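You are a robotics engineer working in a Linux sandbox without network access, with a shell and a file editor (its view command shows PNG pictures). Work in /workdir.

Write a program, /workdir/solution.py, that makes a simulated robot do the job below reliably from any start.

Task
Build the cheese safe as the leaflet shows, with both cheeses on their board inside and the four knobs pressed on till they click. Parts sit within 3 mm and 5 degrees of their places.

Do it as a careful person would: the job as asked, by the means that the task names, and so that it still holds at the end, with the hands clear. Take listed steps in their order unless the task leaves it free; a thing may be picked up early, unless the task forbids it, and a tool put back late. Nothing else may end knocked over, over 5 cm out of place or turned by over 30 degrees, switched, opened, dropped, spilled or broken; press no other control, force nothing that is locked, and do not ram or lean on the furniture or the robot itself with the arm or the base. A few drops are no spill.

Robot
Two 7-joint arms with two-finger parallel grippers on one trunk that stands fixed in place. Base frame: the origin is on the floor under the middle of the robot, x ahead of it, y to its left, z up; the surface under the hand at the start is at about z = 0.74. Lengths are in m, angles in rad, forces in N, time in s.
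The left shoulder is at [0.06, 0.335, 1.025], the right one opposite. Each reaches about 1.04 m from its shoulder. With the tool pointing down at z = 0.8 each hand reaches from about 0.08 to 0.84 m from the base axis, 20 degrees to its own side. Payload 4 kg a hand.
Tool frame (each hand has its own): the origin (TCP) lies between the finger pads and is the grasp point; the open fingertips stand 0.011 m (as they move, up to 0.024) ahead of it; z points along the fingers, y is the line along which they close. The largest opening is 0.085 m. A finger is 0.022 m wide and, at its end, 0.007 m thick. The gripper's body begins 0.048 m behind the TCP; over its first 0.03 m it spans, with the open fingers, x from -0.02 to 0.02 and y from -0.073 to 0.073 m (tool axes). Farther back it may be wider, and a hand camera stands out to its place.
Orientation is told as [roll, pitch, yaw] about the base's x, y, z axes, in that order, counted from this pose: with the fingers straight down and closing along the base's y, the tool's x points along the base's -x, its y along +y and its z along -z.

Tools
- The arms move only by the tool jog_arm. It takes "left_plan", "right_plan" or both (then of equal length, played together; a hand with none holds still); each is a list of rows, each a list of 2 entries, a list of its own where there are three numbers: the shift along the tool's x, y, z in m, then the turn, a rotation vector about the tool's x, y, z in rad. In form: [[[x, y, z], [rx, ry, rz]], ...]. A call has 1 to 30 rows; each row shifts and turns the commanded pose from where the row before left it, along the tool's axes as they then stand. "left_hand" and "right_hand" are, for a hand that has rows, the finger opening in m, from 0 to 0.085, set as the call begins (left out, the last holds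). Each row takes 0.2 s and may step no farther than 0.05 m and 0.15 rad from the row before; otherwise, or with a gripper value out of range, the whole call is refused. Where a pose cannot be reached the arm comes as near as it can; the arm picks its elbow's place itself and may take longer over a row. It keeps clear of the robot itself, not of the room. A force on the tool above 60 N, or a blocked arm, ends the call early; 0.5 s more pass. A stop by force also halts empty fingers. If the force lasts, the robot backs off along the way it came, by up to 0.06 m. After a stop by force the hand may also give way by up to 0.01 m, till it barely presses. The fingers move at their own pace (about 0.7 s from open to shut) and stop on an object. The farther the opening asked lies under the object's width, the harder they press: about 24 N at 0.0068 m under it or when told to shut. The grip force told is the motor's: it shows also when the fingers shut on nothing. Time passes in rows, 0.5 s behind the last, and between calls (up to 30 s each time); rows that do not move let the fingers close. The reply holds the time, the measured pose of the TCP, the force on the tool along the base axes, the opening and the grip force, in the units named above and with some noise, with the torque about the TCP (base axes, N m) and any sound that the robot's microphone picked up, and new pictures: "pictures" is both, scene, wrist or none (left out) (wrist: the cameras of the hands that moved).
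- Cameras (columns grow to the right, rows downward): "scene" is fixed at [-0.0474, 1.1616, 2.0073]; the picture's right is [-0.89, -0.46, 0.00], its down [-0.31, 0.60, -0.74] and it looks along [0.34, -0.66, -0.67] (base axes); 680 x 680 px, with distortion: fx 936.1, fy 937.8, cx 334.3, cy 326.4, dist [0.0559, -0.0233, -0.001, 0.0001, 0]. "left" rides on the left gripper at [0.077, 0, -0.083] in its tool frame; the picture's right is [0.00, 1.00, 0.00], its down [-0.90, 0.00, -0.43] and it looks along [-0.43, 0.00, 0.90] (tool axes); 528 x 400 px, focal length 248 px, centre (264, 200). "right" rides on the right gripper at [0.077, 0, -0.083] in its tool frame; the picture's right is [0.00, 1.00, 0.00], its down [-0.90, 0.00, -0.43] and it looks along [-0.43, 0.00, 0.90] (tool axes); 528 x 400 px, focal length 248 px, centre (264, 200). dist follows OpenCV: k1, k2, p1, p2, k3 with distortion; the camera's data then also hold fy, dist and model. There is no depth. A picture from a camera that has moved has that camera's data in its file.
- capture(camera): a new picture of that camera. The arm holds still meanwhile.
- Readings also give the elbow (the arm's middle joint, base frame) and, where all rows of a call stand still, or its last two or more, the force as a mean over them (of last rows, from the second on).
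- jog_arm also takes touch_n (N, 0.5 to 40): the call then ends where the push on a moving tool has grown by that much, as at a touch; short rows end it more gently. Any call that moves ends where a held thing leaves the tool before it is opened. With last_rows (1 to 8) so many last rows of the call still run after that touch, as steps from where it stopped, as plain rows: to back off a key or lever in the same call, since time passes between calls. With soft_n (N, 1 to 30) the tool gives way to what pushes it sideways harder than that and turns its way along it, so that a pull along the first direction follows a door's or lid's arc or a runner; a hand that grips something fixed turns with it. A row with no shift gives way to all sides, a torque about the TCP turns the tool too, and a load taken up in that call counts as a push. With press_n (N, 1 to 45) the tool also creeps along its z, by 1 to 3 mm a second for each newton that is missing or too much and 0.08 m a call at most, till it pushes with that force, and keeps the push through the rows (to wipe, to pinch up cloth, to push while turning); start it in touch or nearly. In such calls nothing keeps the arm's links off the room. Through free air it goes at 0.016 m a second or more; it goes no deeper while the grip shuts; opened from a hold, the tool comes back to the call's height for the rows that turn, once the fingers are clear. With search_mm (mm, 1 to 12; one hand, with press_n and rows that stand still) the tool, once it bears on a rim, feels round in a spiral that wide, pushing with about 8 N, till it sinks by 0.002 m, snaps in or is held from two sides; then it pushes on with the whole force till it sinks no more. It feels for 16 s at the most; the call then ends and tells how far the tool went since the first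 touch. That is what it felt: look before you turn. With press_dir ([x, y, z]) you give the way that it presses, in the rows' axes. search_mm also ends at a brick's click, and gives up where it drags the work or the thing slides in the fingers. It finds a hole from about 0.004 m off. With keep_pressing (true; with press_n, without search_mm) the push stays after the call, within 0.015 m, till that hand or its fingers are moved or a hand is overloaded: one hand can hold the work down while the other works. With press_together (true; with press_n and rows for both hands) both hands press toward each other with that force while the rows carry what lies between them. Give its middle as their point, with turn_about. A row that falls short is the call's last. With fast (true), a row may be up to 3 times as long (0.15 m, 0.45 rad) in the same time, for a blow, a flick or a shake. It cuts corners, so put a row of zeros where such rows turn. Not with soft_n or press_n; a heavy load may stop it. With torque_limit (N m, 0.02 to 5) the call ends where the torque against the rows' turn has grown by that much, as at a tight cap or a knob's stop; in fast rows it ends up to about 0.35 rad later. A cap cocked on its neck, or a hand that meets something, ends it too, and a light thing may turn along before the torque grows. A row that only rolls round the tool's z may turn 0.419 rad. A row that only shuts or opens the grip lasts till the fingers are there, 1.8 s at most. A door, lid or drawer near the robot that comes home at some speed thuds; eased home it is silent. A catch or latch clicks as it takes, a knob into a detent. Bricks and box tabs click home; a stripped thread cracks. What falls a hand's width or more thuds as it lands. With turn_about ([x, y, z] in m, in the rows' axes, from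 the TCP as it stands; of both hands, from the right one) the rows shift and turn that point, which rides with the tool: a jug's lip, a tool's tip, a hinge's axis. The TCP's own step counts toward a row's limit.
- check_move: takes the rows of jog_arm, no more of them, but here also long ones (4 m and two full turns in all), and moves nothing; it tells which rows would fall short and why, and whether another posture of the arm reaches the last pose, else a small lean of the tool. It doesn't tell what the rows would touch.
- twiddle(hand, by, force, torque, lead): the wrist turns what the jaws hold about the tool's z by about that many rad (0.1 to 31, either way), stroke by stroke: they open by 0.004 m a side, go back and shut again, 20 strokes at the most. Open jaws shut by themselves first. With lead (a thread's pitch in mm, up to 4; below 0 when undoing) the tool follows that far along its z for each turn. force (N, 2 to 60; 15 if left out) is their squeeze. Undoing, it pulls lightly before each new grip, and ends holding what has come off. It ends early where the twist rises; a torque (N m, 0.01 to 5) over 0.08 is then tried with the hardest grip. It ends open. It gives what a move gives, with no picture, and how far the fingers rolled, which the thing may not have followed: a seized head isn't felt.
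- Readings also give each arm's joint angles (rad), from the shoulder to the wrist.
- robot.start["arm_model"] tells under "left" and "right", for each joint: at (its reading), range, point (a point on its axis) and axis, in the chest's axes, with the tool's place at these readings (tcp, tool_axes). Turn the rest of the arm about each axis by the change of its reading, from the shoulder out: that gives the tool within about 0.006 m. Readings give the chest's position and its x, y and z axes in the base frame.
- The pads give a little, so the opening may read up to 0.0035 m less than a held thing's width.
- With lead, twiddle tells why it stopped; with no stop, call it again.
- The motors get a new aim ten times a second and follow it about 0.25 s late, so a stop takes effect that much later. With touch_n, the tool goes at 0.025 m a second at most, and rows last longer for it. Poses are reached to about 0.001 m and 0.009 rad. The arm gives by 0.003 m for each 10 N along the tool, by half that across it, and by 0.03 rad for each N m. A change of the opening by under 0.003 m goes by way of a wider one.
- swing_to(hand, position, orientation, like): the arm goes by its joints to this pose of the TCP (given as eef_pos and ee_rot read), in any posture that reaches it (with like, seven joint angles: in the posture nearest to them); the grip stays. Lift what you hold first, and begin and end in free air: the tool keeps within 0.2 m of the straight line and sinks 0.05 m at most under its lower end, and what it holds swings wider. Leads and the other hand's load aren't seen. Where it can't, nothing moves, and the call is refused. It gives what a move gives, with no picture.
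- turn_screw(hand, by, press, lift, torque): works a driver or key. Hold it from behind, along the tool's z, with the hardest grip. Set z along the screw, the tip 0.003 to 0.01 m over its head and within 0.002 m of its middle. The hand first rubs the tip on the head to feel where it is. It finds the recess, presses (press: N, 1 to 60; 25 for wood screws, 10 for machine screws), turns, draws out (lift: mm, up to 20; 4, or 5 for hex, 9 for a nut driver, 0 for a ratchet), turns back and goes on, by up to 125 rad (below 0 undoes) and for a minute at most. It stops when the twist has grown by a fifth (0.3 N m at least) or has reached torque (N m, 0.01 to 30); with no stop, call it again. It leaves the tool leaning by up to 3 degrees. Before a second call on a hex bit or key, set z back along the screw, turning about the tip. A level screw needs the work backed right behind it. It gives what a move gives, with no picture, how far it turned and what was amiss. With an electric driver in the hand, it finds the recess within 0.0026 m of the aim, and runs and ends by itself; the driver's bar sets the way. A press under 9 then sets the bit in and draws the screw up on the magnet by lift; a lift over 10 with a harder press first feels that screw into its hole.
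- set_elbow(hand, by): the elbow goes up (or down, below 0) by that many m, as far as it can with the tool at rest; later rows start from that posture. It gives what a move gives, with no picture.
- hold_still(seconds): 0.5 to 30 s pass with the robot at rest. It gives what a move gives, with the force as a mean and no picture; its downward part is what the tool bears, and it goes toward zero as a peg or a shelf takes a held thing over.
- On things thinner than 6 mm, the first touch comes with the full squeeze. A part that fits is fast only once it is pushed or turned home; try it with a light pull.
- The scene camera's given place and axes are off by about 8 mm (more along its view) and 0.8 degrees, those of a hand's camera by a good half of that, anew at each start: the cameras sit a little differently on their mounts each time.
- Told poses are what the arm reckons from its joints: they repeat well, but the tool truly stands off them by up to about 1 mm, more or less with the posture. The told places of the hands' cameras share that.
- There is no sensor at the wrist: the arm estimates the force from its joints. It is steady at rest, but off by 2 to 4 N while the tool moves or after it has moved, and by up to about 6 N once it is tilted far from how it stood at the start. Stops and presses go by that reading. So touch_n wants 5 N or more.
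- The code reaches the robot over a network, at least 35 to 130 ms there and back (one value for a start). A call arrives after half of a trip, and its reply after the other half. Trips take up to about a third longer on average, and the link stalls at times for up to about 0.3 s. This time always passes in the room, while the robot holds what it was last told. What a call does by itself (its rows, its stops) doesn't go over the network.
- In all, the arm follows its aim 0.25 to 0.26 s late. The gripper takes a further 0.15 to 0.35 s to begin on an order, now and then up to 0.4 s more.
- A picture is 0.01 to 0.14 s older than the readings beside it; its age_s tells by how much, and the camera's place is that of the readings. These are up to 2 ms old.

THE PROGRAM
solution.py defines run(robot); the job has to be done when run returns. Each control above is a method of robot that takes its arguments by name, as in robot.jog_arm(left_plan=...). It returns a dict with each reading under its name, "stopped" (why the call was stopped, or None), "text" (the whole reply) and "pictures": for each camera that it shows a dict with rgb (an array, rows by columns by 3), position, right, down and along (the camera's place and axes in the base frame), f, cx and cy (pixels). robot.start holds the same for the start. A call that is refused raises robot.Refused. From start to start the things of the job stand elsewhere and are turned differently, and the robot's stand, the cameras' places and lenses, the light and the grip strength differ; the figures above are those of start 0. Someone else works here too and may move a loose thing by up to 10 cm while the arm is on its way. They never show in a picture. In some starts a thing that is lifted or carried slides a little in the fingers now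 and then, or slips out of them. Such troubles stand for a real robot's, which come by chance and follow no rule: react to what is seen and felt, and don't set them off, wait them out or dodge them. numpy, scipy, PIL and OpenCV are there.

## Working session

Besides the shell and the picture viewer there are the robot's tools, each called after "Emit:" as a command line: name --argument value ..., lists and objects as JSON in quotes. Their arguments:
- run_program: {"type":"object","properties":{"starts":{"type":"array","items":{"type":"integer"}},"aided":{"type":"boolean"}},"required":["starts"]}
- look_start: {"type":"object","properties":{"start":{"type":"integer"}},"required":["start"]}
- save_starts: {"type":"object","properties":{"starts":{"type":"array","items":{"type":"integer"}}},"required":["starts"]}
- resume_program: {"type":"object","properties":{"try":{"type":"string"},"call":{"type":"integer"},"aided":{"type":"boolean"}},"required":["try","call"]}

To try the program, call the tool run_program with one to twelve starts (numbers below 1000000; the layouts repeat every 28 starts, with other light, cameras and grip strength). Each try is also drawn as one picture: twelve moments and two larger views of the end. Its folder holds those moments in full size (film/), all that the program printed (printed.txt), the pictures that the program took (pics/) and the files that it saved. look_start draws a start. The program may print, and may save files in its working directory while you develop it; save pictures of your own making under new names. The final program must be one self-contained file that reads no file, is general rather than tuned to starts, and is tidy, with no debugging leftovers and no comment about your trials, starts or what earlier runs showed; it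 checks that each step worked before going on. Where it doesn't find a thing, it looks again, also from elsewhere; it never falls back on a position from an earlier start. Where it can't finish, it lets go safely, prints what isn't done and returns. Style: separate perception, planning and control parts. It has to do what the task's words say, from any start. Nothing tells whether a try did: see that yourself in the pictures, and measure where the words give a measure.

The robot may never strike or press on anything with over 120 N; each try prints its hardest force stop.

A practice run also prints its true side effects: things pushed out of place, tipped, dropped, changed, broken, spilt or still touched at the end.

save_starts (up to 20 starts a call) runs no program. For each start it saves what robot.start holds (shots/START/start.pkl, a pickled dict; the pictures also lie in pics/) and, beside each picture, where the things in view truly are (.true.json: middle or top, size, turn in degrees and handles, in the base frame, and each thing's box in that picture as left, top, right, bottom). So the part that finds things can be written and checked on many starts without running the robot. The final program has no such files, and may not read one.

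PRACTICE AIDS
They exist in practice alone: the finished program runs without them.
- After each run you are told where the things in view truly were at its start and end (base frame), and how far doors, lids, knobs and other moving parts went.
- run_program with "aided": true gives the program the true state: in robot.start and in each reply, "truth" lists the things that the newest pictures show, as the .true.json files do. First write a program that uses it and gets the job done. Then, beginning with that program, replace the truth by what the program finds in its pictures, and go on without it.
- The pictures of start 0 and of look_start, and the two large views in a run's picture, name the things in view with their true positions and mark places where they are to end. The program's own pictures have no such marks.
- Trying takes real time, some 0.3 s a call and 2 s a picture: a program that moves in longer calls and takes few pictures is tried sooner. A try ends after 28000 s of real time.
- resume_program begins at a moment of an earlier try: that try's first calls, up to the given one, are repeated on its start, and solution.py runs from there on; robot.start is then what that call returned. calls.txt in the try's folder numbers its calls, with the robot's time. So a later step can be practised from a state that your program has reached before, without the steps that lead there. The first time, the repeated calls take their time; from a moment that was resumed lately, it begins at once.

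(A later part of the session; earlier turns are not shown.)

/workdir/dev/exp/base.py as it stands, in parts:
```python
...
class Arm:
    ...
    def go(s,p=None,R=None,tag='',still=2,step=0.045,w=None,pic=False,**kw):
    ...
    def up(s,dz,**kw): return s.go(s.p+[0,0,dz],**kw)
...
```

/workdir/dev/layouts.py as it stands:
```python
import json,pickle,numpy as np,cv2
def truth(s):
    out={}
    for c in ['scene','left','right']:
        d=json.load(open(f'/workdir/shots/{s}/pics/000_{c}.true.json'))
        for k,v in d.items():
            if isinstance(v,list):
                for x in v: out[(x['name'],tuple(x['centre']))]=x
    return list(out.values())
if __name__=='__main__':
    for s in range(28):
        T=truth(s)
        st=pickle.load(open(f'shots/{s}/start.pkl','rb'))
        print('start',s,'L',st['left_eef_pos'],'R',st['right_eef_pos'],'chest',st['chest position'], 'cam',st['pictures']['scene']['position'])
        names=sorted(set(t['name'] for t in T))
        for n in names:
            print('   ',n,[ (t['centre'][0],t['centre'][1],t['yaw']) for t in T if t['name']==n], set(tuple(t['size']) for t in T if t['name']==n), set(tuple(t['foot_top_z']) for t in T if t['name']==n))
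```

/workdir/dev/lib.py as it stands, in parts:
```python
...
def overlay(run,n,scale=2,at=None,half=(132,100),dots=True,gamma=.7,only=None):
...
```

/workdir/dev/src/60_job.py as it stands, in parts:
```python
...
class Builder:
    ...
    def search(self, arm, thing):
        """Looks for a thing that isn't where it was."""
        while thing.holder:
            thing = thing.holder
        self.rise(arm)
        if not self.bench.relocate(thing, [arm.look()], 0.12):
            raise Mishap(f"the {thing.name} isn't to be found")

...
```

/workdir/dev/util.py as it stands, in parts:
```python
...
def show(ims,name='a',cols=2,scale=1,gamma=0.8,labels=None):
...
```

Emit:
run_program --starts '[0,33,39]'

```text
start 0: the program ran to its end; ended at 625 s after 225 calls; force stops 0; side effects: none; picture: runs/014_start0/film.png
truly, at the start (base frame, m): cheese safe base middle [0.496, -0.152, 0.757], turned -88.0 degrees; corner post middle [0.493, 0.169, 0.811], turned -94.0 degrees; corner post middle [0.489, 0.119, 0.811], turned -94.0 degrees; corner post middle [0.486, 0.069, 0.811], turned -94.0 degrees; corner post middle [0.483, 0.019, 0.811], turned -94.0 degrees; short gauze panel middle [0.561, -0.377, 0.792], turned -95.0 degrees; short gauze panel middle [0.601, -0.381, 0.792], turned -95.0 degrees; long gauze panel middle [0.641, -0.384, 0.792], turned -95.0 degrees; long gauze panel middle [0.681, -0.388, 0.792], turned -95.0 degrees; cheese board middle [0.66, -0.07, 0.758], turned 85.0 degrees; small goat cheese middle [0.845, -0.498, 0.755], turned 128.0 degrees; small goat cheese middle [0.7, -0.565, 0.755], turned 81.0 degrees; cheese safe roof middle [0.643, 0.126, 0.761], turned -85.0 degrees; wooden knob middle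 [0.852, 0.199, 0.753], turned -37.0 degrees; wooden knob middle [0.755, 0.292, 0.753], turned 162.0 degrees; wooden knob middle [0.653, 0.399, 0.753], turned -153.0 degrees
truly, at the end (base frame, m): cheese safe base middle [0.497, -0.152, 0.757], turned -88.0 degrees; corner post middle [0.556, -0.23, 0.817], turned 92.0 degrees; corner post middle [0.55, -0.07, 0.816], turned -177.0 degrees; corner post middle [0.438, -0.074, 0.817], turned -88.0 degrees; corner post middle [0.443, -0.234, 0.816], turned 4.0 degrees; short gauze panel middle [0.5, -0.232, 0.813], turned -178.0 degrees; short gauze panel middle [0.494, -0.072, 0.813], turned -178.0 degrees; long gauze panel middle [0.553, -0.151, 0.813], turned -88.0 degrees; long gauze panel middle [0.44, -0.155, 0.813], turned -88.0 degrees; cheese board middle [0.497, -0.152, 0.787], turned 92.0 degrees; small goat cheese middle [0.495, -0.117, 0.793], turned -126.0 degrees; small goat cheese middle [0.498, -0.186, 0.793], turned 173.0 degrees; cheese safe roof middle [0.497, -0.152, 0.88], turned -88.0 degrees; wooden knob middle [0.437, -0.074, 0.882], turned -96.0 degrees; wooden knob middle [0.55, -0.07, 0.883], turned 122.0 degrees; wooden knob middle [0.443, -0.234, 0.882], turned 150.0 degrees
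calls 225 real 644 cpu 38

start 33: the program ran to its end; ended at 656 s after 225 calls; force stops 0; side effects: none; picture: runs/014_start33/film.png
truly, at the start (base frame, m): cheese safe base middle [0.442, -0.137, 0.757], turned -179.0 degrees; corner post middle [0.428, 0.241, 0.811], turned -84.0 degrees; corner post middle [0.434, 0.191, 0.811], turned -84.0 degrees; corner post middle [0.439, 0.141, 0.811], turned -84.0 degrees; corner post middle [0.444, 0.092, 0.811], turned -84.0 degrees; short gauze panel middle [0.519, -0.359, 0.792], turned -77.0 degrees; short gauze panel middle [0.558, -0.35, 0.792], turned -77.0 degrees; long gauze panel middle [0.597, -0.341, 0.792], turned -77.0 degrees; long gauze panel middle [0.636, -0.332, 0.792], turned -77.0 degrees; cheese board middle [0.632, -0.543, 0.758], turned -139.0 degrees; small goat cheese middle [0.386, -0.541, 0.755], turned -28.0 degrees; small goat cheese middle [0.738, -0.42, 0.755], turned -28.0 degrees; cheese safe roof middle [0.586, 0.191, 0.761], turned -84.0 degrees; wooden knob middle [0.507, 0.356, 0.753], turned 40.0 degrees; wooden knob middle [0.613, 0.343, 0.753], turned 143.0 degrees; wooden knob middle [0.528, 0.036, 0.753], turned -59.0 degrees
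truly, at the end (base frame, m): cheese safe base middle [0.442, -0.137, 0.757], turned -179.0 degrees; corner post middle [0.523, -0.192, 0.817], turned 91.0 degrees; corner post middle [0.361, -0.083, 0.817], turned -89.0 degrees; corner post middle [0.363, -0.195, 0.816], turned 1.0 degrees; short gauze panel middle [0.361, -0.14, 0.813], turned 91.0 degrees; long gauze panel middle [0.443, -0.193, 0.813], turned 1.0 degrees; cheese board middle [0.443, -0.137, 0.787], turned -179.0 degrees; small goat cheese middle [0.475, -0.136, 0.793], turned 3.0 degrees; small goat cheese middle [0.409, -0.137, 0.793], turned -27.0 degrees; cheese safe roof middle [0.442, -0.137, 0.88], turned -179.0 degrees; wooden knob middle [0.361, -0.083, 0.882], turned -22.0 degrees; wooden knob middle [0.363, -0.195, 0.882], turned 69.0 degrees; wooden knob middle [0.522, -0.192, 0.882], turned -103.0 degrees; wooden knob middle [0.521, -0.079, 0.882], turned 60.0 degrees; panel holder middle [0.577, -0.346, 0.754], turned -77.0 degrees
knob the knob has been moved
calls 225 real 663 cpu 38

start 39: the program ran to its end; ended at 669 s after 236 calls; force stops 0; side effects: none; picture: runs/014_start39/film.png
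truly, at the start (base frame, m): cheese safe base middle [0.476, -0.045, 0.757], turned 179.0 degrees; corner post middle [0.459, 0.238, 0.811], turned -97.0 degrees; corner post middle [0.454, 0.188, 0.811], turned -97.0 degrees; corner post middle [0.448, 0.138, 0.811], turned -97.0 degrees; corner post middle [0.442, 0.089, 0.811], turned -97.0 degrees; short gauze panel middle [0.582, -0.343, 0.792], turned -87.0 degrees; short gauze panel middle [0.622, -0.341, 0.792], turned -87.0 degrees; long gauze panel middle [0.662, -0.338, 0.792], turned -87.0 degrees; long gauze panel middle [0.702, -0.336, 0.792], turned -87.0 degrees; cheese board middle [0.399, -0.243, 0.758], turned -64.0 degrees; small goat cheese middle [0.511, -0.21, 0.755], turned -125.0 degrees; small goat cheese middle [0.457, -0.412, 0.755], turned -75.0 degrees; cheese safe roof middle [0.594, 0.198, 0.761], turned -90.0 degrees; wooden knob middle [0.55, 0.406, 0.753], turned 145.0 degrees; wooden knob middle [0.381, 0.089, 0.753], turned -78.0 degrees; wooden knob middle [0.752, 0.156, 0.753], turned -63.0 degrees
truly, at the end (base frame, m): cheese safe base middle [0.476, -0.045, 0.757], turned 179.0 degrees; corner post middle [0.396, 0.012, 0.816], turned -89.0 degrees; corner post middle [0.395, -0.101, 0.817], turned 1.0 degrees; short gauze panel middle [0.396, -0.044, 0.813], turned 89.0 degrees; long gauze panel middle [0.475, -0.102, 0.813], turned -1.0 degrees; cheese board middle [0.476, -0.046, 0.787], turned -1.0 degrees; small goat cheese middle [0.442, -0.045, 0.793], turned -62.0 degrees; cheese safe roof middle [0.476, -0.046, 0.88], turned 179.0 degrees; wooden knob middle [0.556, -0.102, 0.883], turned 83.0 degrees; wooden knob middle [0.395, -0.101, 0.882], turned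 -123.0 degrees; wooden knob middle [0.396, 0.011, 0.883], turned -95.0 degrees; wooden knob middle [0.557, 0.01, 0.883], turned -105.0 degrees
calls 236 real 691 cpu 43
```

View /workdir/runs/014_start0/film.png

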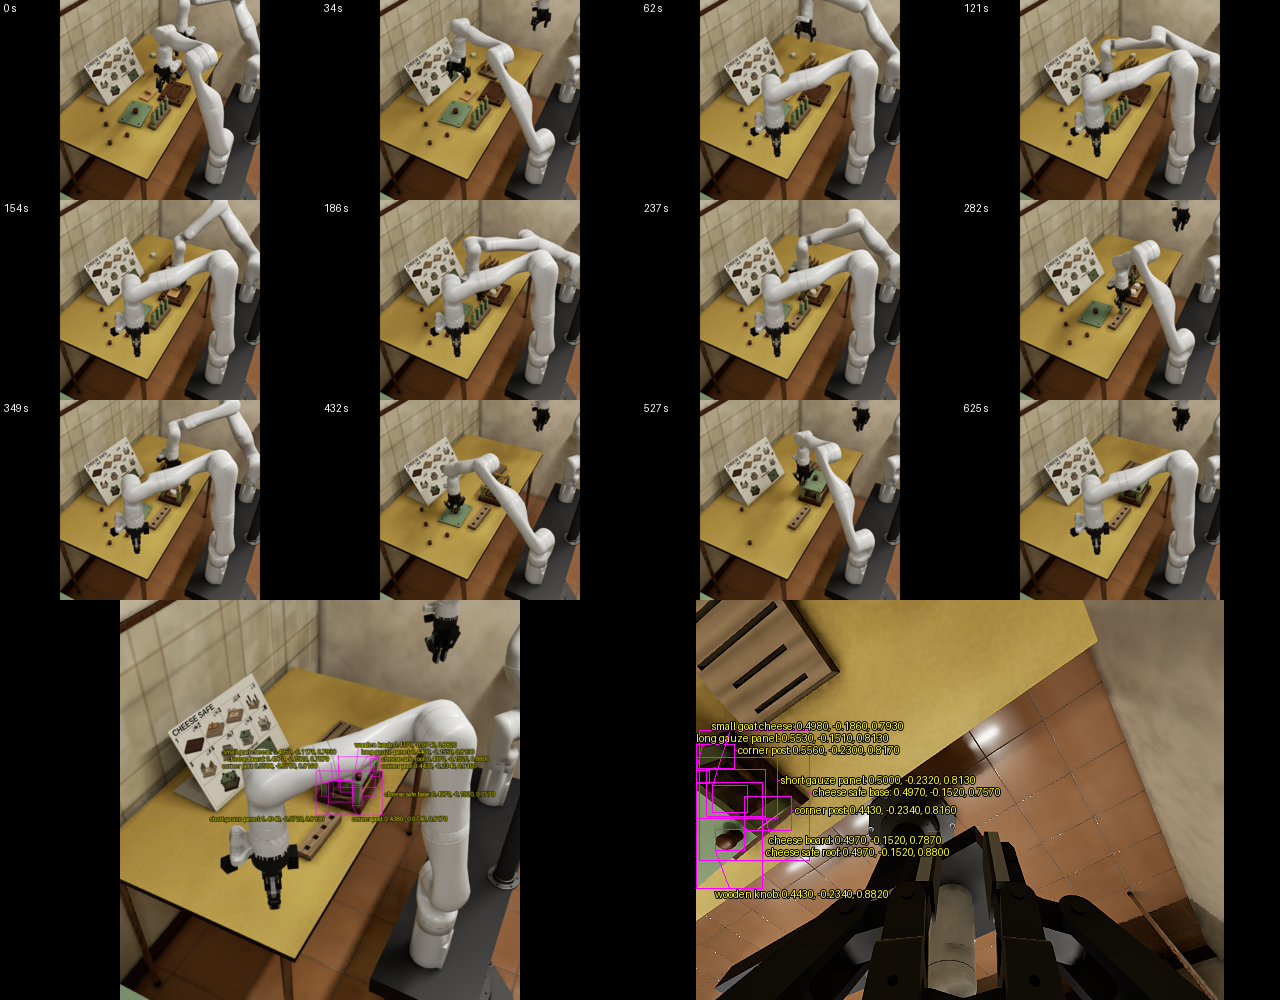

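```bash
cd /workdir; cp solution.py dev/v1_dev.py; awk '/PLAN roof/{f=1} f' runs/014_start0/notes.txt | head -52 | cut -c1-290; for s in 0 33 39; do grep -h "rch_mm" runs/014_start$s/notes.txt | cut -c1-20,60-330; done
```

```text
PLAN roof left pitch 0 cost 0.00
159 jog r t411 r2 p[0.4402, -0.1299, 0.9909] F[-0.4, 0.6, 0.0] w0.022 g0.1 q3 -0.17   
160 swi r t414 r0 p[0.3602, -0.5605, 1.0801] F[-0.7, -0.1, 0.6] w0.022 g0.1 q3 -0.00   
161 jog l t421 r30 p[0.4963, -0.1518, 0.9286] F[1.8, 0.6, -0.4] w0.0563 g0.1 q3 -0.50 _hand=0.056  
162 jog l t422 r1 p[0.4962, -0.152, 0.9289] F[2.3, 0.8, -0.4] w0.0563 g0.0 q3 -0.50 _hand=0.056 wrist  
     fit base+11 0.70/1130 d[ 0.2 -0.9 -0.1] r[ 0. -2.  0.]
     fit post+0 0.83/126 d[-0.2 -0.   0.3] r[-2.  2. -2.]
     fit post+0 0.74/131 d[ 0.2 -0.  -0.1] r[  1.  -1. -25.]
     fit post+0 0.61/120 d[ 0.1 -0.1  0. ] r[-2. -2. -4.]
     fit post+0 0.77/130 d[-0.1 -0.2 -0. ] r[-1. -1. -3.]
163 jog l t424 r2 p[0.4958, -0.1525, 0.99] F[1.5, 0.8, -2.3] w0.0563 g0.1 q3 -0.49   
164 swi l t426 r0 p[0.6435, 0.1278, 0.991] F[1.2, 0.9, -0.6] w0.0563 g0.1 q3 -0.00   
165 jog l t428 r5 p[0.6439, 0.1275, 0.8315] F[1.9, 0.5, -1.2] w0.0563 g0.0 q3 -0.01 _hand=0.056 wrist  
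     fit roof+0 0.82/191 d[-0.   0.2  1. ] r[-2. -0.  0.]
166 jog l t428 r1 p[0.6433, 0.1275, 0.8123] F[1.9, 0.8, -1.1] w0.0563 g0.0 q3 -0.01   
167 jog l t430 r2 p[0.6433, 0.1275, 0.7866] F[1.5, 0.6, -1.2] w0.0563 g0.0 q3 -0.01 uch_n=10 wrist  
     fit roof+0 0.76/186 d[ 0.1 -0.1  1.2] r[ 0. -2. -1.]
168 jog l t432 r6 p[0.6432, 0.1277, 0.7867] F[2.3, 0.7, -1.6] w0.0313 g23.8 q3 -0.01 _hand=0  
169 jog l t434 r6 p[0.6432, 0.1272, 0.8112] F[2.0, 0.2, -2.6] w0.0313 g23.5 q3 -0.01   
170 jog l t438 r17 p[0.4966, -0.1516, 0.9392] F[1.0, 0.3, -3.1] w0.0313 g23.8 q3 -0.03 wrist  
     fit roof+0 0.75/167 d[ 0.5 -0.3 -0.2] r[-0. -0.  3.]
171 jog l t440 r4 p[0.4962, -0.1509, 0.9273] F[1.7, 0.4, -1.4] w0.0313 g24.1 q3 -0.03 wrist  
     fit roof+0 0.75/166 d[0.  0.  0.1] r[-1. -0. -0.]
172 jog l t442 r3 p[0.4965, -0.1517, 0.9056] F[1.0, 1.7, -1.4] w0.0313 g23.9 q3 -0.03 uch_n=7 wrist stopped in row 3 (left hand): TOUCH 
INSERT roof off [ 0.  -0.5  1.2]
INSERT roof off [ 0.  -0.5  1.2]
173 jog l t444 r5 p[0.4965, -0.1517, 0.9056] F[1.3, 1.9, -1.7] w0.0568 g0.1 q3 -0.03 _hand=0.056  
174 jog l t445 r4 p[0.4966, -0.1515, 0.9611] F[1.9, 0.4, -1.2] w0.0568 g0.0 q3 -0.03 wrist  
     fit base+12 0.82/222 d[ 0.1 -0.2  0.6] r[ 0. -2. -1.]
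     fit roof+0 0.86/159 d[0.1 0.1 0.3] r[-4.  2. -2.]
PLAN knob left pitch 15 cost 0.23
175 jog l t452 r22 p[0.5913, 0.3082, 0.8131] F[1.6, 0.2, -1.0] w0.0447 g0.1 q3 0.10 _hand=0.045 wrist  
     fit knob+0 0.94/39 d[-0.6 -0.6  0.1] r[-0.  0. -0.]
176 jog l t453 r1 p[0.591, 0.3074, 0.7937] F[2.0, -0.2, -1.4] w0.0444 g0.1 q3 0.09   
177 jog l t455 r2 p[0.5905, 0.3077, 0.7712] F[0.9, 0.9, -0.4] w0.0447 g0.0 q3 0.08 uch_n=10 wrist  
     fit knob+0 0.80/41 d[-0.1  0.4  0.4] r[ 0. -0.  0.]
178 jog l t457 r6 p[0.5909, 0.3073, 0.7714] F[0.3, 0.9, -0.1] w0.0229 g24.1 q3 0.08 _hand=0  
179 jog l t459 r6 p[0.5912, 0.307, 0.796] F[0.9, 0.3, -0.1] w0.0229 g23.5 q3 0.09   
180 jog l t464 r24 p[0.5543, -0.2269, 0.9263] F[1.5, 0.5, -1.3] w0.0229 g23.4 q3 -0.02 wrist  
     fit knob+0 0.88/31 d[ 0.8 -0.2 -1.1] r[-1. -1. -1.]
     fit base+12 0.77/175 d[-0.1  0.5 -0.2] r[-0. -1.  2.]
     fit post+0 0.77/23 d[-1.3 -0.1 -0. ] r[  0.  -2. -19.]
181 jog l t466 r4 p[0.5533, -0.228, 0.9119] F[1.6, 0.5, -1.0] w0.0229 g23.3 q3 -0.02 wrist  
     fit knob+0 0.82/33 d[ 0.4 -0.3 -0.4] r[-1. -2. -1.]
     fit base+12 0.75/167 d[ 0.3 -0.2 -0. ] r[-0. -3.  1.]
     fit post+0 0.81/23 d[0.5 0.1 0.1] r[ 0.  0. -8.]
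182 jog l t467 r3 p[0.5542, -0.2282, 0.9007] F[0.6, 1.7, 0.0] w0.0229 g24.0 q3 -0.02 uch_n=7 wrist stopped in row 2 (left hand): TOUCH ['heard: snap']
INSERT knob off [ 1.3 -0.7  2.9]
183 jog l t484 r10 p[0.5539, -0.2291, 0.8984] F[1.9, 2.3, 5.4] w0.0229 g24.1 q3 -0.03 ess_n=25 ch_mm=3 wrist  ['the left tool went since the first touch: [-0.0002, -0.0008, -0.0023]']
INSERT knob off [ 1.1 -1.8  0.7]
184 jog l t487 r5 p[0.5544, -0.2296, 0.8985] F[1.3, 0.5, -0.5] w0.0447 g0.1 q3 -0.03 _hand=0.045  
185 jog l t488 r4 p[0.5524, -0.2297, 0.9431] F[1.0, -0.2, -0.5] w0.0447 g0.0 q3 -0.02 wrist  
```

```bash
cd /workdir; cat > dev/ins.sh <<'E'
#!/bin/bash
# compact summary of insertions in runs
for d in "$@"; do echo "== $d"; python3 - "$d" <<'P'
import sys,re
out=[]
for l in open(f'/workdir/runs/{sys.argv[1]}/notes.txt'):
    l=l.rstrip()
    if l.startswith('PLAN'): w=l.split();out.append('\n'+w[1][:2]+' '+w[-5][0]+w[-3]+':')
    elif l.startswith('INSERT'):
        t=' '+re.sub(r'\s+',' ',l[l.index('['):])
        if out[-1]!=t: out.append(t)
    elif l.startswith('MISHAP'): out.append(' !'+l[7:70])
    else:
        m=re.search(r'F\[.*, (.*?)\] w',l)
        if 'ch_mm' in l: out.append(' S')
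        if 'heard' in l: out.append(' <'+re.search(r"heard: ([^']*)",l).group(1)+'>'+l.split()[0])
print(''.join(out).replace('\n',' | '))
P
done
E
chmod +x dev/ins.sh; dev/ins.sh 014_start0 014_start33 014_start39; grep -h -B1 -A5 "PLAN knob" runs/014_start33/notes.txt | grep -B5 -A3 MISHAP | cut -c1-150 | head -20
```

```text
== 014_start0
 | bo r0: [0.4 0.3 0.5] | ch r0: [-0. 0. 2.1] | ch r15: [-0.3 0.2 3.3] | po r0: [-0.2 -0.5 0.8] | po r0: [0.3 0.4 0.1] | po l0: [-0. -0.6 0.1] | po l0: [-0.2 -0.6 0.8] | sh r0: [0. 0.4 0.3] | sh r0: [ 0.3 -0.7 0.5] | lo r0: [ 1.1 0.4 -0.1] | lo r0: [1.3 0. 1.7] | ro l0: [ 0. -0.5 1.2] | kn l15: <snap>182 [ 1.3 -0.7 2.9] S [ 1.1 -1.8 0.7] | kn l0: <snap>193 [ 1.3 -0.6 2.4] S <pop>194 [ 0.2 -2. -0.2] | kn l0: <snap>207 [-0.1 -0.7 1. ] S [-1.4 -1.6 -0.4] | kn l15: <snap>220 [ 1.1 -0.6 0.9] S <pop, pop>221 [ 0.5 0.4 -0.6]
== 014_start33
 | bo r0: [0.5 0.4 0.8] | ch r0: [-0.2 -0.3 3. ] | ch r0: [0.2 0.3 0.7] | po r0: [ 0.6 -0.4 0.1] | po r0: [-0.1 0.3 0.6] | po l0: [ 0.5 -0.1 0.5] | po r0: [-0.1 0.3 -0.1] | sh r0: [-0.1 0.3 -0.3] | sh r0: [ 0.3 -0.5 0.7] | lo r0: [0.1 0.9 1.1] | lo r0: [0.6 0.6 1.2] | ro l0: [ 1. -0.6 1.1] | kn r0: <snap>179 [ 0.2 -0. 0.6] S [-1.5 -0.8 -1.3] | kn l0: <snap>192 [0.2 0.1 0.8] S [-0.9 -1.4 -1.4] | kn l0: <snap>204 [ 0.6 -1.3 1.7] S [-0.9 -1.6 -0.6] | kn l0: !the knob has been moved | kn l0: <snap>220 [-0. -0.4 0.1] S [ 0.3 -2.6 -2.3]
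== 014_start39
 | bo l0: [ 0. -0.3 0.2] | ch r0: [0.3 0.5 3.1] | ch r0: [0. 0.3 3.2] | po r0: [0.2 0. 0.7] | po l0: [ 0.2 -0.2 0.7] | po r0: [-0.1 0.3 1.2] | po r0: [-0.4 0.1 0.7] | sh r0: [ 0.2 -0.2 0.1] | sh r0: [ 0.2 0.9 -0.1] | lo r0: [0.1 0.4 1.7] | lo r0: [-0.7 0.3 1.2] | ro l0: [ 0.6 -0.9 1. ] | kn l0: [0.5 0.1 2.4] S [-0.1 1.1 1.7] | kn l0: <snap>201 [ 0.8 -0.7 1.7] S [-0.5 -1.5 -0.3] | kn l5: <snap>214 [ 0.6 -0.6 2.7] S <pop>215 [-1.2 -1.6 0.9] | kn r-15: <snap>231 [ 0.1 -0.1 0.1] S <pop>232 [-1.9 -0.7 -1.4]
209 swi l t608 r0 p[0.5044, 0.3569, 0.9915] F[1.5, -0.7, -0.7] w0.0451 g0.1 q3 -0.02   
210 jog l t609 r6 p[0.5051, 0.3565, 0.8158] F[0.4, -1.1, -0.7] w0.0451 g0.0 q3 -0.01 _hand=0.045 wrist  
     fit knob+0 0.04/50 d[ 11.9 -10.4  -0.1] r[ 0. -0. -0.]
211 jog l t611 r5 p[0.5047, 0.3559, 0.9912] F[1.3, -0.6, -1.4] w0.0451 g0.0 q3 -0.02   
--
MISHAP the knob has been moved
PLAN knob left pitch 0 cost 0.02
213 jog l t615 r10 p[0.5403, 0.2797, 0.8149] F[2.2, -0.6, -0.1] w0.0451 g0.1 q3 -0.03 _hand=0.045 wrist  
     fit knob+0 0.94/51 d[0.  0.3 0. ] r[-0.  0.  0.]
```

```bash
cd /workdir; cat > dev/exp/e5.py <<'E'
def run(robot):
    L=Arm(robot,'left')
    def rep(s,tag=''):
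        o=s.out;print(tag,np.round(np.array(o['left_eef_pos'])*1e3,1),o['left_force'],(o['stopped'] or '')[:50],[l for l in o['text'].split('\n') if 'heard' in l])
    Arm.rep=rep
    for i in range(4): L.up(-0.003,tag='dn3')
    for i in range(8): L.up(-0.001,tag='dn1')
    for i in range(12): L.up(0.001,tag='up1')
    for i in range(3): L.up(0.002,tag='up2')
    L.up(-0.02,touch_n=7,tag='again')
    L.go(w=0.045,still=5,tag='open');L.up(0.04)
E
cat dev/exp/base.py dev/exp/e5.py > solution.py; sed -n '179,184p' runs/014_start0/calls.txt | cut -c1-150; grep -E "^(18[6-9]|19[01]) " runs/014_start39/notes.txt | cut -c1-200; grep -A16 "PLAN knob" runs/014_start39/notes.txt | sed -n '9,19p' | cut -c1-200
```

```text
179 458.7 s jog_arm
180 464.1 s jog_arm
181 465.6 s jog_arm
182 467.3 s jog_arm
183 484.5 s jog_arm
184 486.9 s jog_arm
186 jog l t498 r17 p[0.5571, 0.0095, 0.9282] F[1.9, -0.4, 0.5] w0.0216 g25.6 q3 -0.11 wrist  
187 jog l t500 r4 p[0.5583, 0.012, 0.9154] F[1.4, -1.2, 1.8] w0.0216 g25.7 q3 -0.11 wrist  
188 jog l t501 r3 p[0.5592, 0.0117, 0.9033] F[0.9, -0.1, 2.1] w0.0216 g26.4 q3 -0.10 uch_n=7 wrist stopped in row 2 (left hand): TOUCH 
189 jog l t518 r10 p[0.5584, 0.013, 0.9026] F[2.3, -2.5, 8.3] w0.0221 g25.8 q3 -0.11 ess_n=25 ch_mm=3 wrist  ['the left tool went since the first touch: [-0.0011, 0.0014, -0.0006]']
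190 jog l t521 r5 p[0.5583, 0.0129, 0.9031] F[1.5, -1.0, -0.4] w0.0448 g0.1 q3 -0.11 _hand=0.045  
191 jog l t522 r4 p[0.5578, 0.0151, 0.9494] F[0.8, -0.1, 0.2] w0.0448 g0.0 q3 -0.11 wrist  
184 jog l t492 r6 p[0.3587, 0.273, 0.7736] F[0.5, 0.3, 3.2] w0.0216 g25.8 q3 -0.02 _hand=0  
185 jog l t494 r6 p[0.3585, 0.2729, 0.7979] F[2.2, 0.7, -0.2] w0.0221 g25.5 q3 -0.03   
186 jog l t498 r17 p[0.5571, 0.0095, 0.9282] F[1.9, -0.4, 0.5] w0.0216 g25.6 q3 -0.11 wrist  
     fit knob+0 0.53/36 d[-0.6  1.5 -0.1] r[-2. -1. -0.]
     fit base+12 0.69/381 d[-0.7  0.2  0.5] r[-1.  4.  2.]
     fit post+0 0.68/48 d[-0.1 -0.1 -0. ] r[ 1. -0. -3.]
187 jog l t500 r4 p[0.5583, 0.012, 0.9154] F[1.4, -1.2, 1.8] w0.0216 g25.7 q3 -0.11 wrist  
     fit knob+0 0.42/42 d[-0.1  0.2  0.1] r[-1. -1. -0.]
     fit base+12 0.66/361 d[0.1 0.1 0.4] r[ 1.  3. -1.]
--
PLAN knob left pitch 0 cost 0.02
```

Emit:
resume_program --try "014_start0" --call 181

```text
start 0: the program ran to its end; ended at 503 s after 30 calls; force stops 0; side effects: none; picture: runs/015_start0/film.png
truly, at the start (base frame, m): cheese safe base middle [0.496, -0.152, 0.757], turned -88.0 degrees; corner post middle [0.493, 0.169, 0.811], turned -94.0 degrees; corner post middle [0.489, 0.119, 0.811], turned -94.0 degrees; corner post middle [0.486, 0.069, 0.811], turned -94.0 degrees; corner post middle [0.483, 0.019, 0.811], turned -94.0 degrees; short gauze panel middle [0.561, -0.377, 0.792], turned -95.0 degrees; short gauze panel middle [0.601, -0.381, 0.792], turned -95.0 degrees; long gauze panel middle [0.641, -0.384, 0.792], turned -95.0 degrees; long gauze panel middle [0.681, -0.388, 0.792], turned -95.0 degrees; cheese board middle [0.66, -0.07, 0.758], turned 85.0 degrees; small goat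 cheese middle [0.845, -0.498, 0.755], turned 128.0 degrees; small goat cheese middle [0.7, -0.565, 0.755], turned 81.0 degrees; cheese safe roof middle [0.643, 0.126, 0.761], turned -85.0 degrees; wooden knob middle [0.852, 0.199, 0.753], turned -37.0 degrees; wooden knob middle [0.755, 0.292, 0.753], turned 162.0 degrees; wooden knob middle [0.653, 0.399, 0.753], turned -153.0 degrees
truly, at the end (base frame, m): cheese safe base middle [0.496, -0.152, 0.757], turned -88.0 degrees; corner post middle [0.556, -0.23, 0.817], turned 92.0 degrees; corner post middle [0.549, -0.07, 0.816], turned -178.0 degrees; corner post middle [0.437, -0.074, 0.817], turned -88.0 degrees; corner post middle [0.443, -0.234, 0.816], turned 2.0 degrees; short gauze panel middle [0.498, -0.232, 0.813], turned -178.0 degrees; short gauze panel middle [0.493, -0.072, 0.813], turned -178.0 degrees; long gauze panel middle [0.553, -0.151, 0.813], turned -88.0 degrees; long gauze panel middle [0.44, -0.154, 0.813], turned -88.0 degrees; cheese board middle [0.497, -0.151, 0.787], turned 92.0 degrees; small goat cheese middle [0.495, -0.117, 0.793], turned -126.0 degrees; small goat cheese middle [0.498, -0.186, 0.793], turned 173.0 degrees; cheese safe roof middle [0.496, -0.152, 0.88], turned -88.0 degrees; wooden knob middle [0.852, 0.199, 0.753], turned -37.0 degrees; wooden knob middle [0.755, 0.292, 0.753], turned 162.0 degrees; wooden knob middle [0.653, 0.399, 0.753], turned -153.0 degrees
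dn3 [ 553.4 -227.9  909.2] [1.8, 1.0, -0.5]  []
dn3 [ 553.4 -228.1  905.8] [1.6, 2.6, 0.2]  []
dn3 [ 553.2 -227.9  903.4] [1.4, 1.9, -0.1]  []
dn3 [ 553.3 -227.4  900.8] [1.6, 1.7, 0.2]  ['heard: snap']
dn1 [ 553.7 -227.8  900.8] [1.3, 1.1, 2.0]  []
dn1 [ 553.6 -228.1  900.6] [1.1, 1.3, 3.4]  []
dn1 [ 553.8 -228.2  900.6] [0.5, 1.7, 4.6]  []
dn1 [ 553.9 -228.4  900.6] [0.4, 2.1, 5.3]  []
dn1 [ 553.9 -228.2  900.6] [0.5, 1.5, 5.9]  []
dn1 [ 554.2 -228.6  900.7] [-0.1, 2.4, 7.2]  []
dn1 [ 554.2 -228.6  900.7] [-0.5, 2.6, 8.3]  []
dn1 [ 554.4 -228.7  900.7] [-0.5, 2.6, 9.3]  []
up1 [ 554.4 -228.7  900.7] [-0.2, 2.5, 8.1]  []
up1 [ 554.4 -228.7  900.7] [0.3, 2.5, 7.1]  []
up1 [ 554.3 -228.6  900.7] [0.4, 2.3, 5.8]  []
up1 [ 554.1 -228.4  900.7] [0.9, 2.1, 4.6]  []
up1 [ 554.  -228.3  900.7] [1.5, 1.8, 3.5]  []
up1 [ 554.1 -228.5  900.7] [1.0, 2.3, 2.8]  []
up1 [ 553.8 -228.1  900.7] [1.9, 1.2, 1.7]  []
up1 [ 553.8 -228.1  900.7] [1.9, 0.9, 1.8]  []
up1 [ 553.7 -227.9  900.7] [2.0, 0.8, -0.2]  []
up1 [ 553.8 -227.7  902.1] [0.8, 1.3, -3.2]  []
up1 [ 553.7 -227.8  902.9] [0.3, 0.7, -0.9]  ['heard: pop']
up1 [ 553.6 -227.7  904.1] [0.0, 0.7, -1.1]  []
up2 [ 553.8 -227.9  906.4] [1.4, 0.1, -1.1]  []
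up2 [ 553.7 -227.8  908.1] [1.1, 0.7, -1.2]  []
up2 [ 553.8 -227.8  910.2] [1.6, 0.5, -0.8]  []
again [ 554.2 -228.4  900.7] [0.1, 1.9, 0.3] stopped in row 2 (left hand): the force on the too ['heard: snap']
open [ 554.2 -228.5  900.7] [0.5, 0.4, 0.2]  []
 [ 554.2 -227.9  941.4] [1.3, 0.0, 0.0]  []
```

```bash
cd /workdir/dev; grep -A11 "PLAN knob" ../runs/014_start39/notes.txt | sed -n '1,9p' | cut -c1-160; cat > x.py <<'E'
from lib import *
r='014_start39'
show([overlay(r,n,4,(264,215),(55,55),dots=d,only=[0],gamma=.6) for d in (1,0) for n in (183,186,187,200)],cols=4,gamma=1)
E
python x.py
```

```text
PLAN knob left pitch 0 cost 0.02
179 jog l t482 r1 p[0.4761, -0.0471, 0.9906] F[0.4, -0.9, -0.4] w0.0568 g0.1 q3 -0.39   
180 swi l t486 r0 p[0.3575, 0.2737, 0.9914] F[3.2, -1.8, 1.8] w0.0568 g0.0 q3 -0.04   
181 jog l t487 r6 p[0.3574, 0.2733, 0.8149] F[0.4, -0.6, 0.7] w0.0448 g0.0 q3 -0.03 _hand=0.045 wrist  
     fit knob+0 0.94/50 d[ 1.4 -0.1  0.1] r[-0.  0.  0.]
182 jog l t488 r1 p[0.3587, 0.2733, 0.7949] F[0.8, -1.4, 0.5] w0.0448 g0.1 q3 -0.03   
183 jog l t490 r2 p[0.3587, 0.273, 0.7735] F[1.0, 0.2, 3.1] w0.0448 g0.1 q3 -0.02 uch_n=10 wrist  
     fit knob+0 0.81/56 d[-0.  -0.2  0.6] r[-0.  0. -0.]
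184 jog l t492 r6 p[0.3587, 0.273, 0.7736] F[0.5, 0.3, 3.2] w0.0216 g25.8 q3 -0.02 _hand=0  Traceback (most recent call last):
  File "/workdir/dev/x.py", line 3, in <module>
    show([overlay(r,n,4,(264,215),(55,55),dots=d,only=[0],gamma=.6) for d in (1,0) for n in (183,186,187,200)],cols=4,gamma=1)
          ~~~~~~~^^^^^^^^^^^^^^^^^^^^^^^^^^^^^^^^^^^^^^^^^^^^^^^^^^
  File "/workdir/dev/lib.py", line 33, in overlay
    v=view_at(run,n);im=cv2.resize((255*(v.rgb/255)**gamma).astype(np.uint8),None,fx=scale,fy=scale,interpolation=cv2.INTER_CUBIC)
  File "/workdir/dev/lib.py", line 27, in view_at
    P,F=run_data(run);s=P[n];cam=Camera();cam.balance=np.ones(3,np.float32)
                        ~^^^
KeyError: 200
```

View /workdir/dev/a.png

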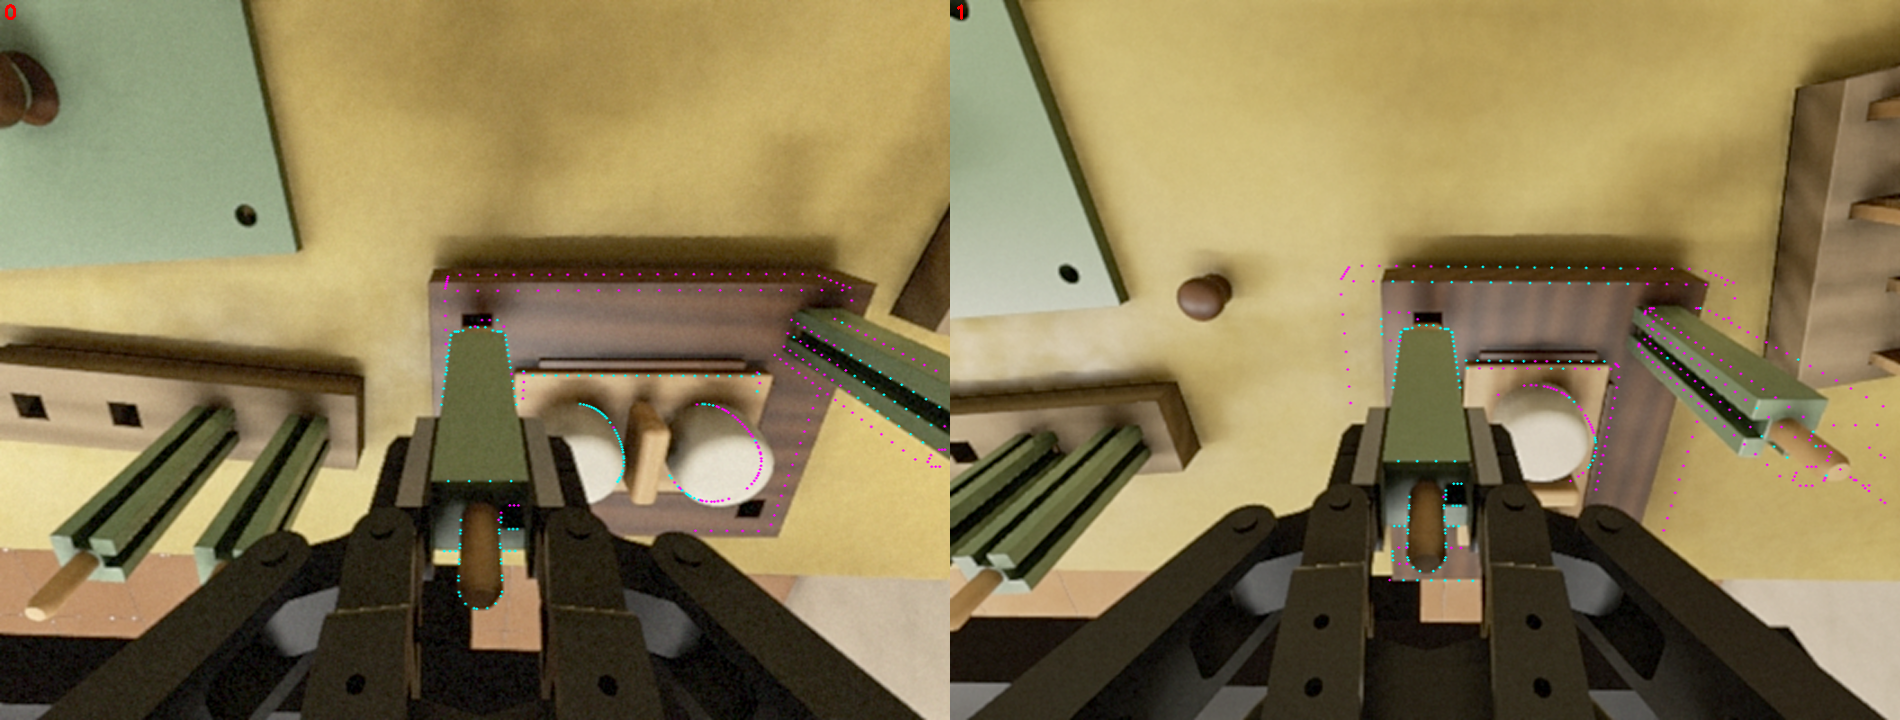

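```bash
cd /workdir; ls; ls dev dev/src runs; cat dev/build.sh; wc -l dev/src/*
```

```text
dev
pics
runs
shots
solution.py
start0
dev:
a.png
b.png
build.sh
c2.py
cal0.pkl
colours.py
exp
fitdev.py
ins.sh
layouts.png
layouts.py
lib.py
m1.py
m2.py
m3.py
m4.py
m5.py
p1.py
plot_layouts.py
reach.py
sf.py
sheet0.png
sheet12.png
sheet18.png
sheet24.png
sheet6.png
src
t1.py
t2.py
t3.py
t4.py
trace.py
util.py
v1_dev.py
x.py

dev/src:
00_head.py
10_geometry.py
20_shapes.py
30_perception.py
40_linkage.py
45_planner.py
50_control.py
60_job.py

runs:
002_start1
004_start0
005_start0
006_start0
007_start0
008_start19
009_start24
010_start35
010_start47
010_start52
011_start29
011_start33
011_start39
011_start43
011_start45
011_start48
011_start51
011_start54
012_start0
012_start29
012_start33
012_start39
013_start0
013_start33
013_start39
014_start0
014_start33
014_start39
015_start0
#!/bin/bash
# build.sh            -> dev build with tracing;  build.sh RUN UPTO -> dev build that replays;  build.sh final
cd /workdir
cat dev/src/*.py > solution.py
if [ "$1" != final ]; then
  if [ -n "$1" ]; then echo "_RESUME = ('$1', $2)" >> solution.py; else echo "_RESUME = ()" >> solution.py; fi
  cat dev/trace.py >> solution.py
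fi
python -c "import ast;ast.parse(open('solution.py').read())" && wc -l solution.py
   24 dev/src/00_head.py
  118 dev/src/10_geometry.py
  206 dev/src/20_shapes.py
  409 dev/src/30_perception.py
   82 dev/src/40_linkage.py
  243 dev/src/45_planner.py
   76 dev/src/50_control.py
  256 dev/src/60_job.py
 1414 total
```

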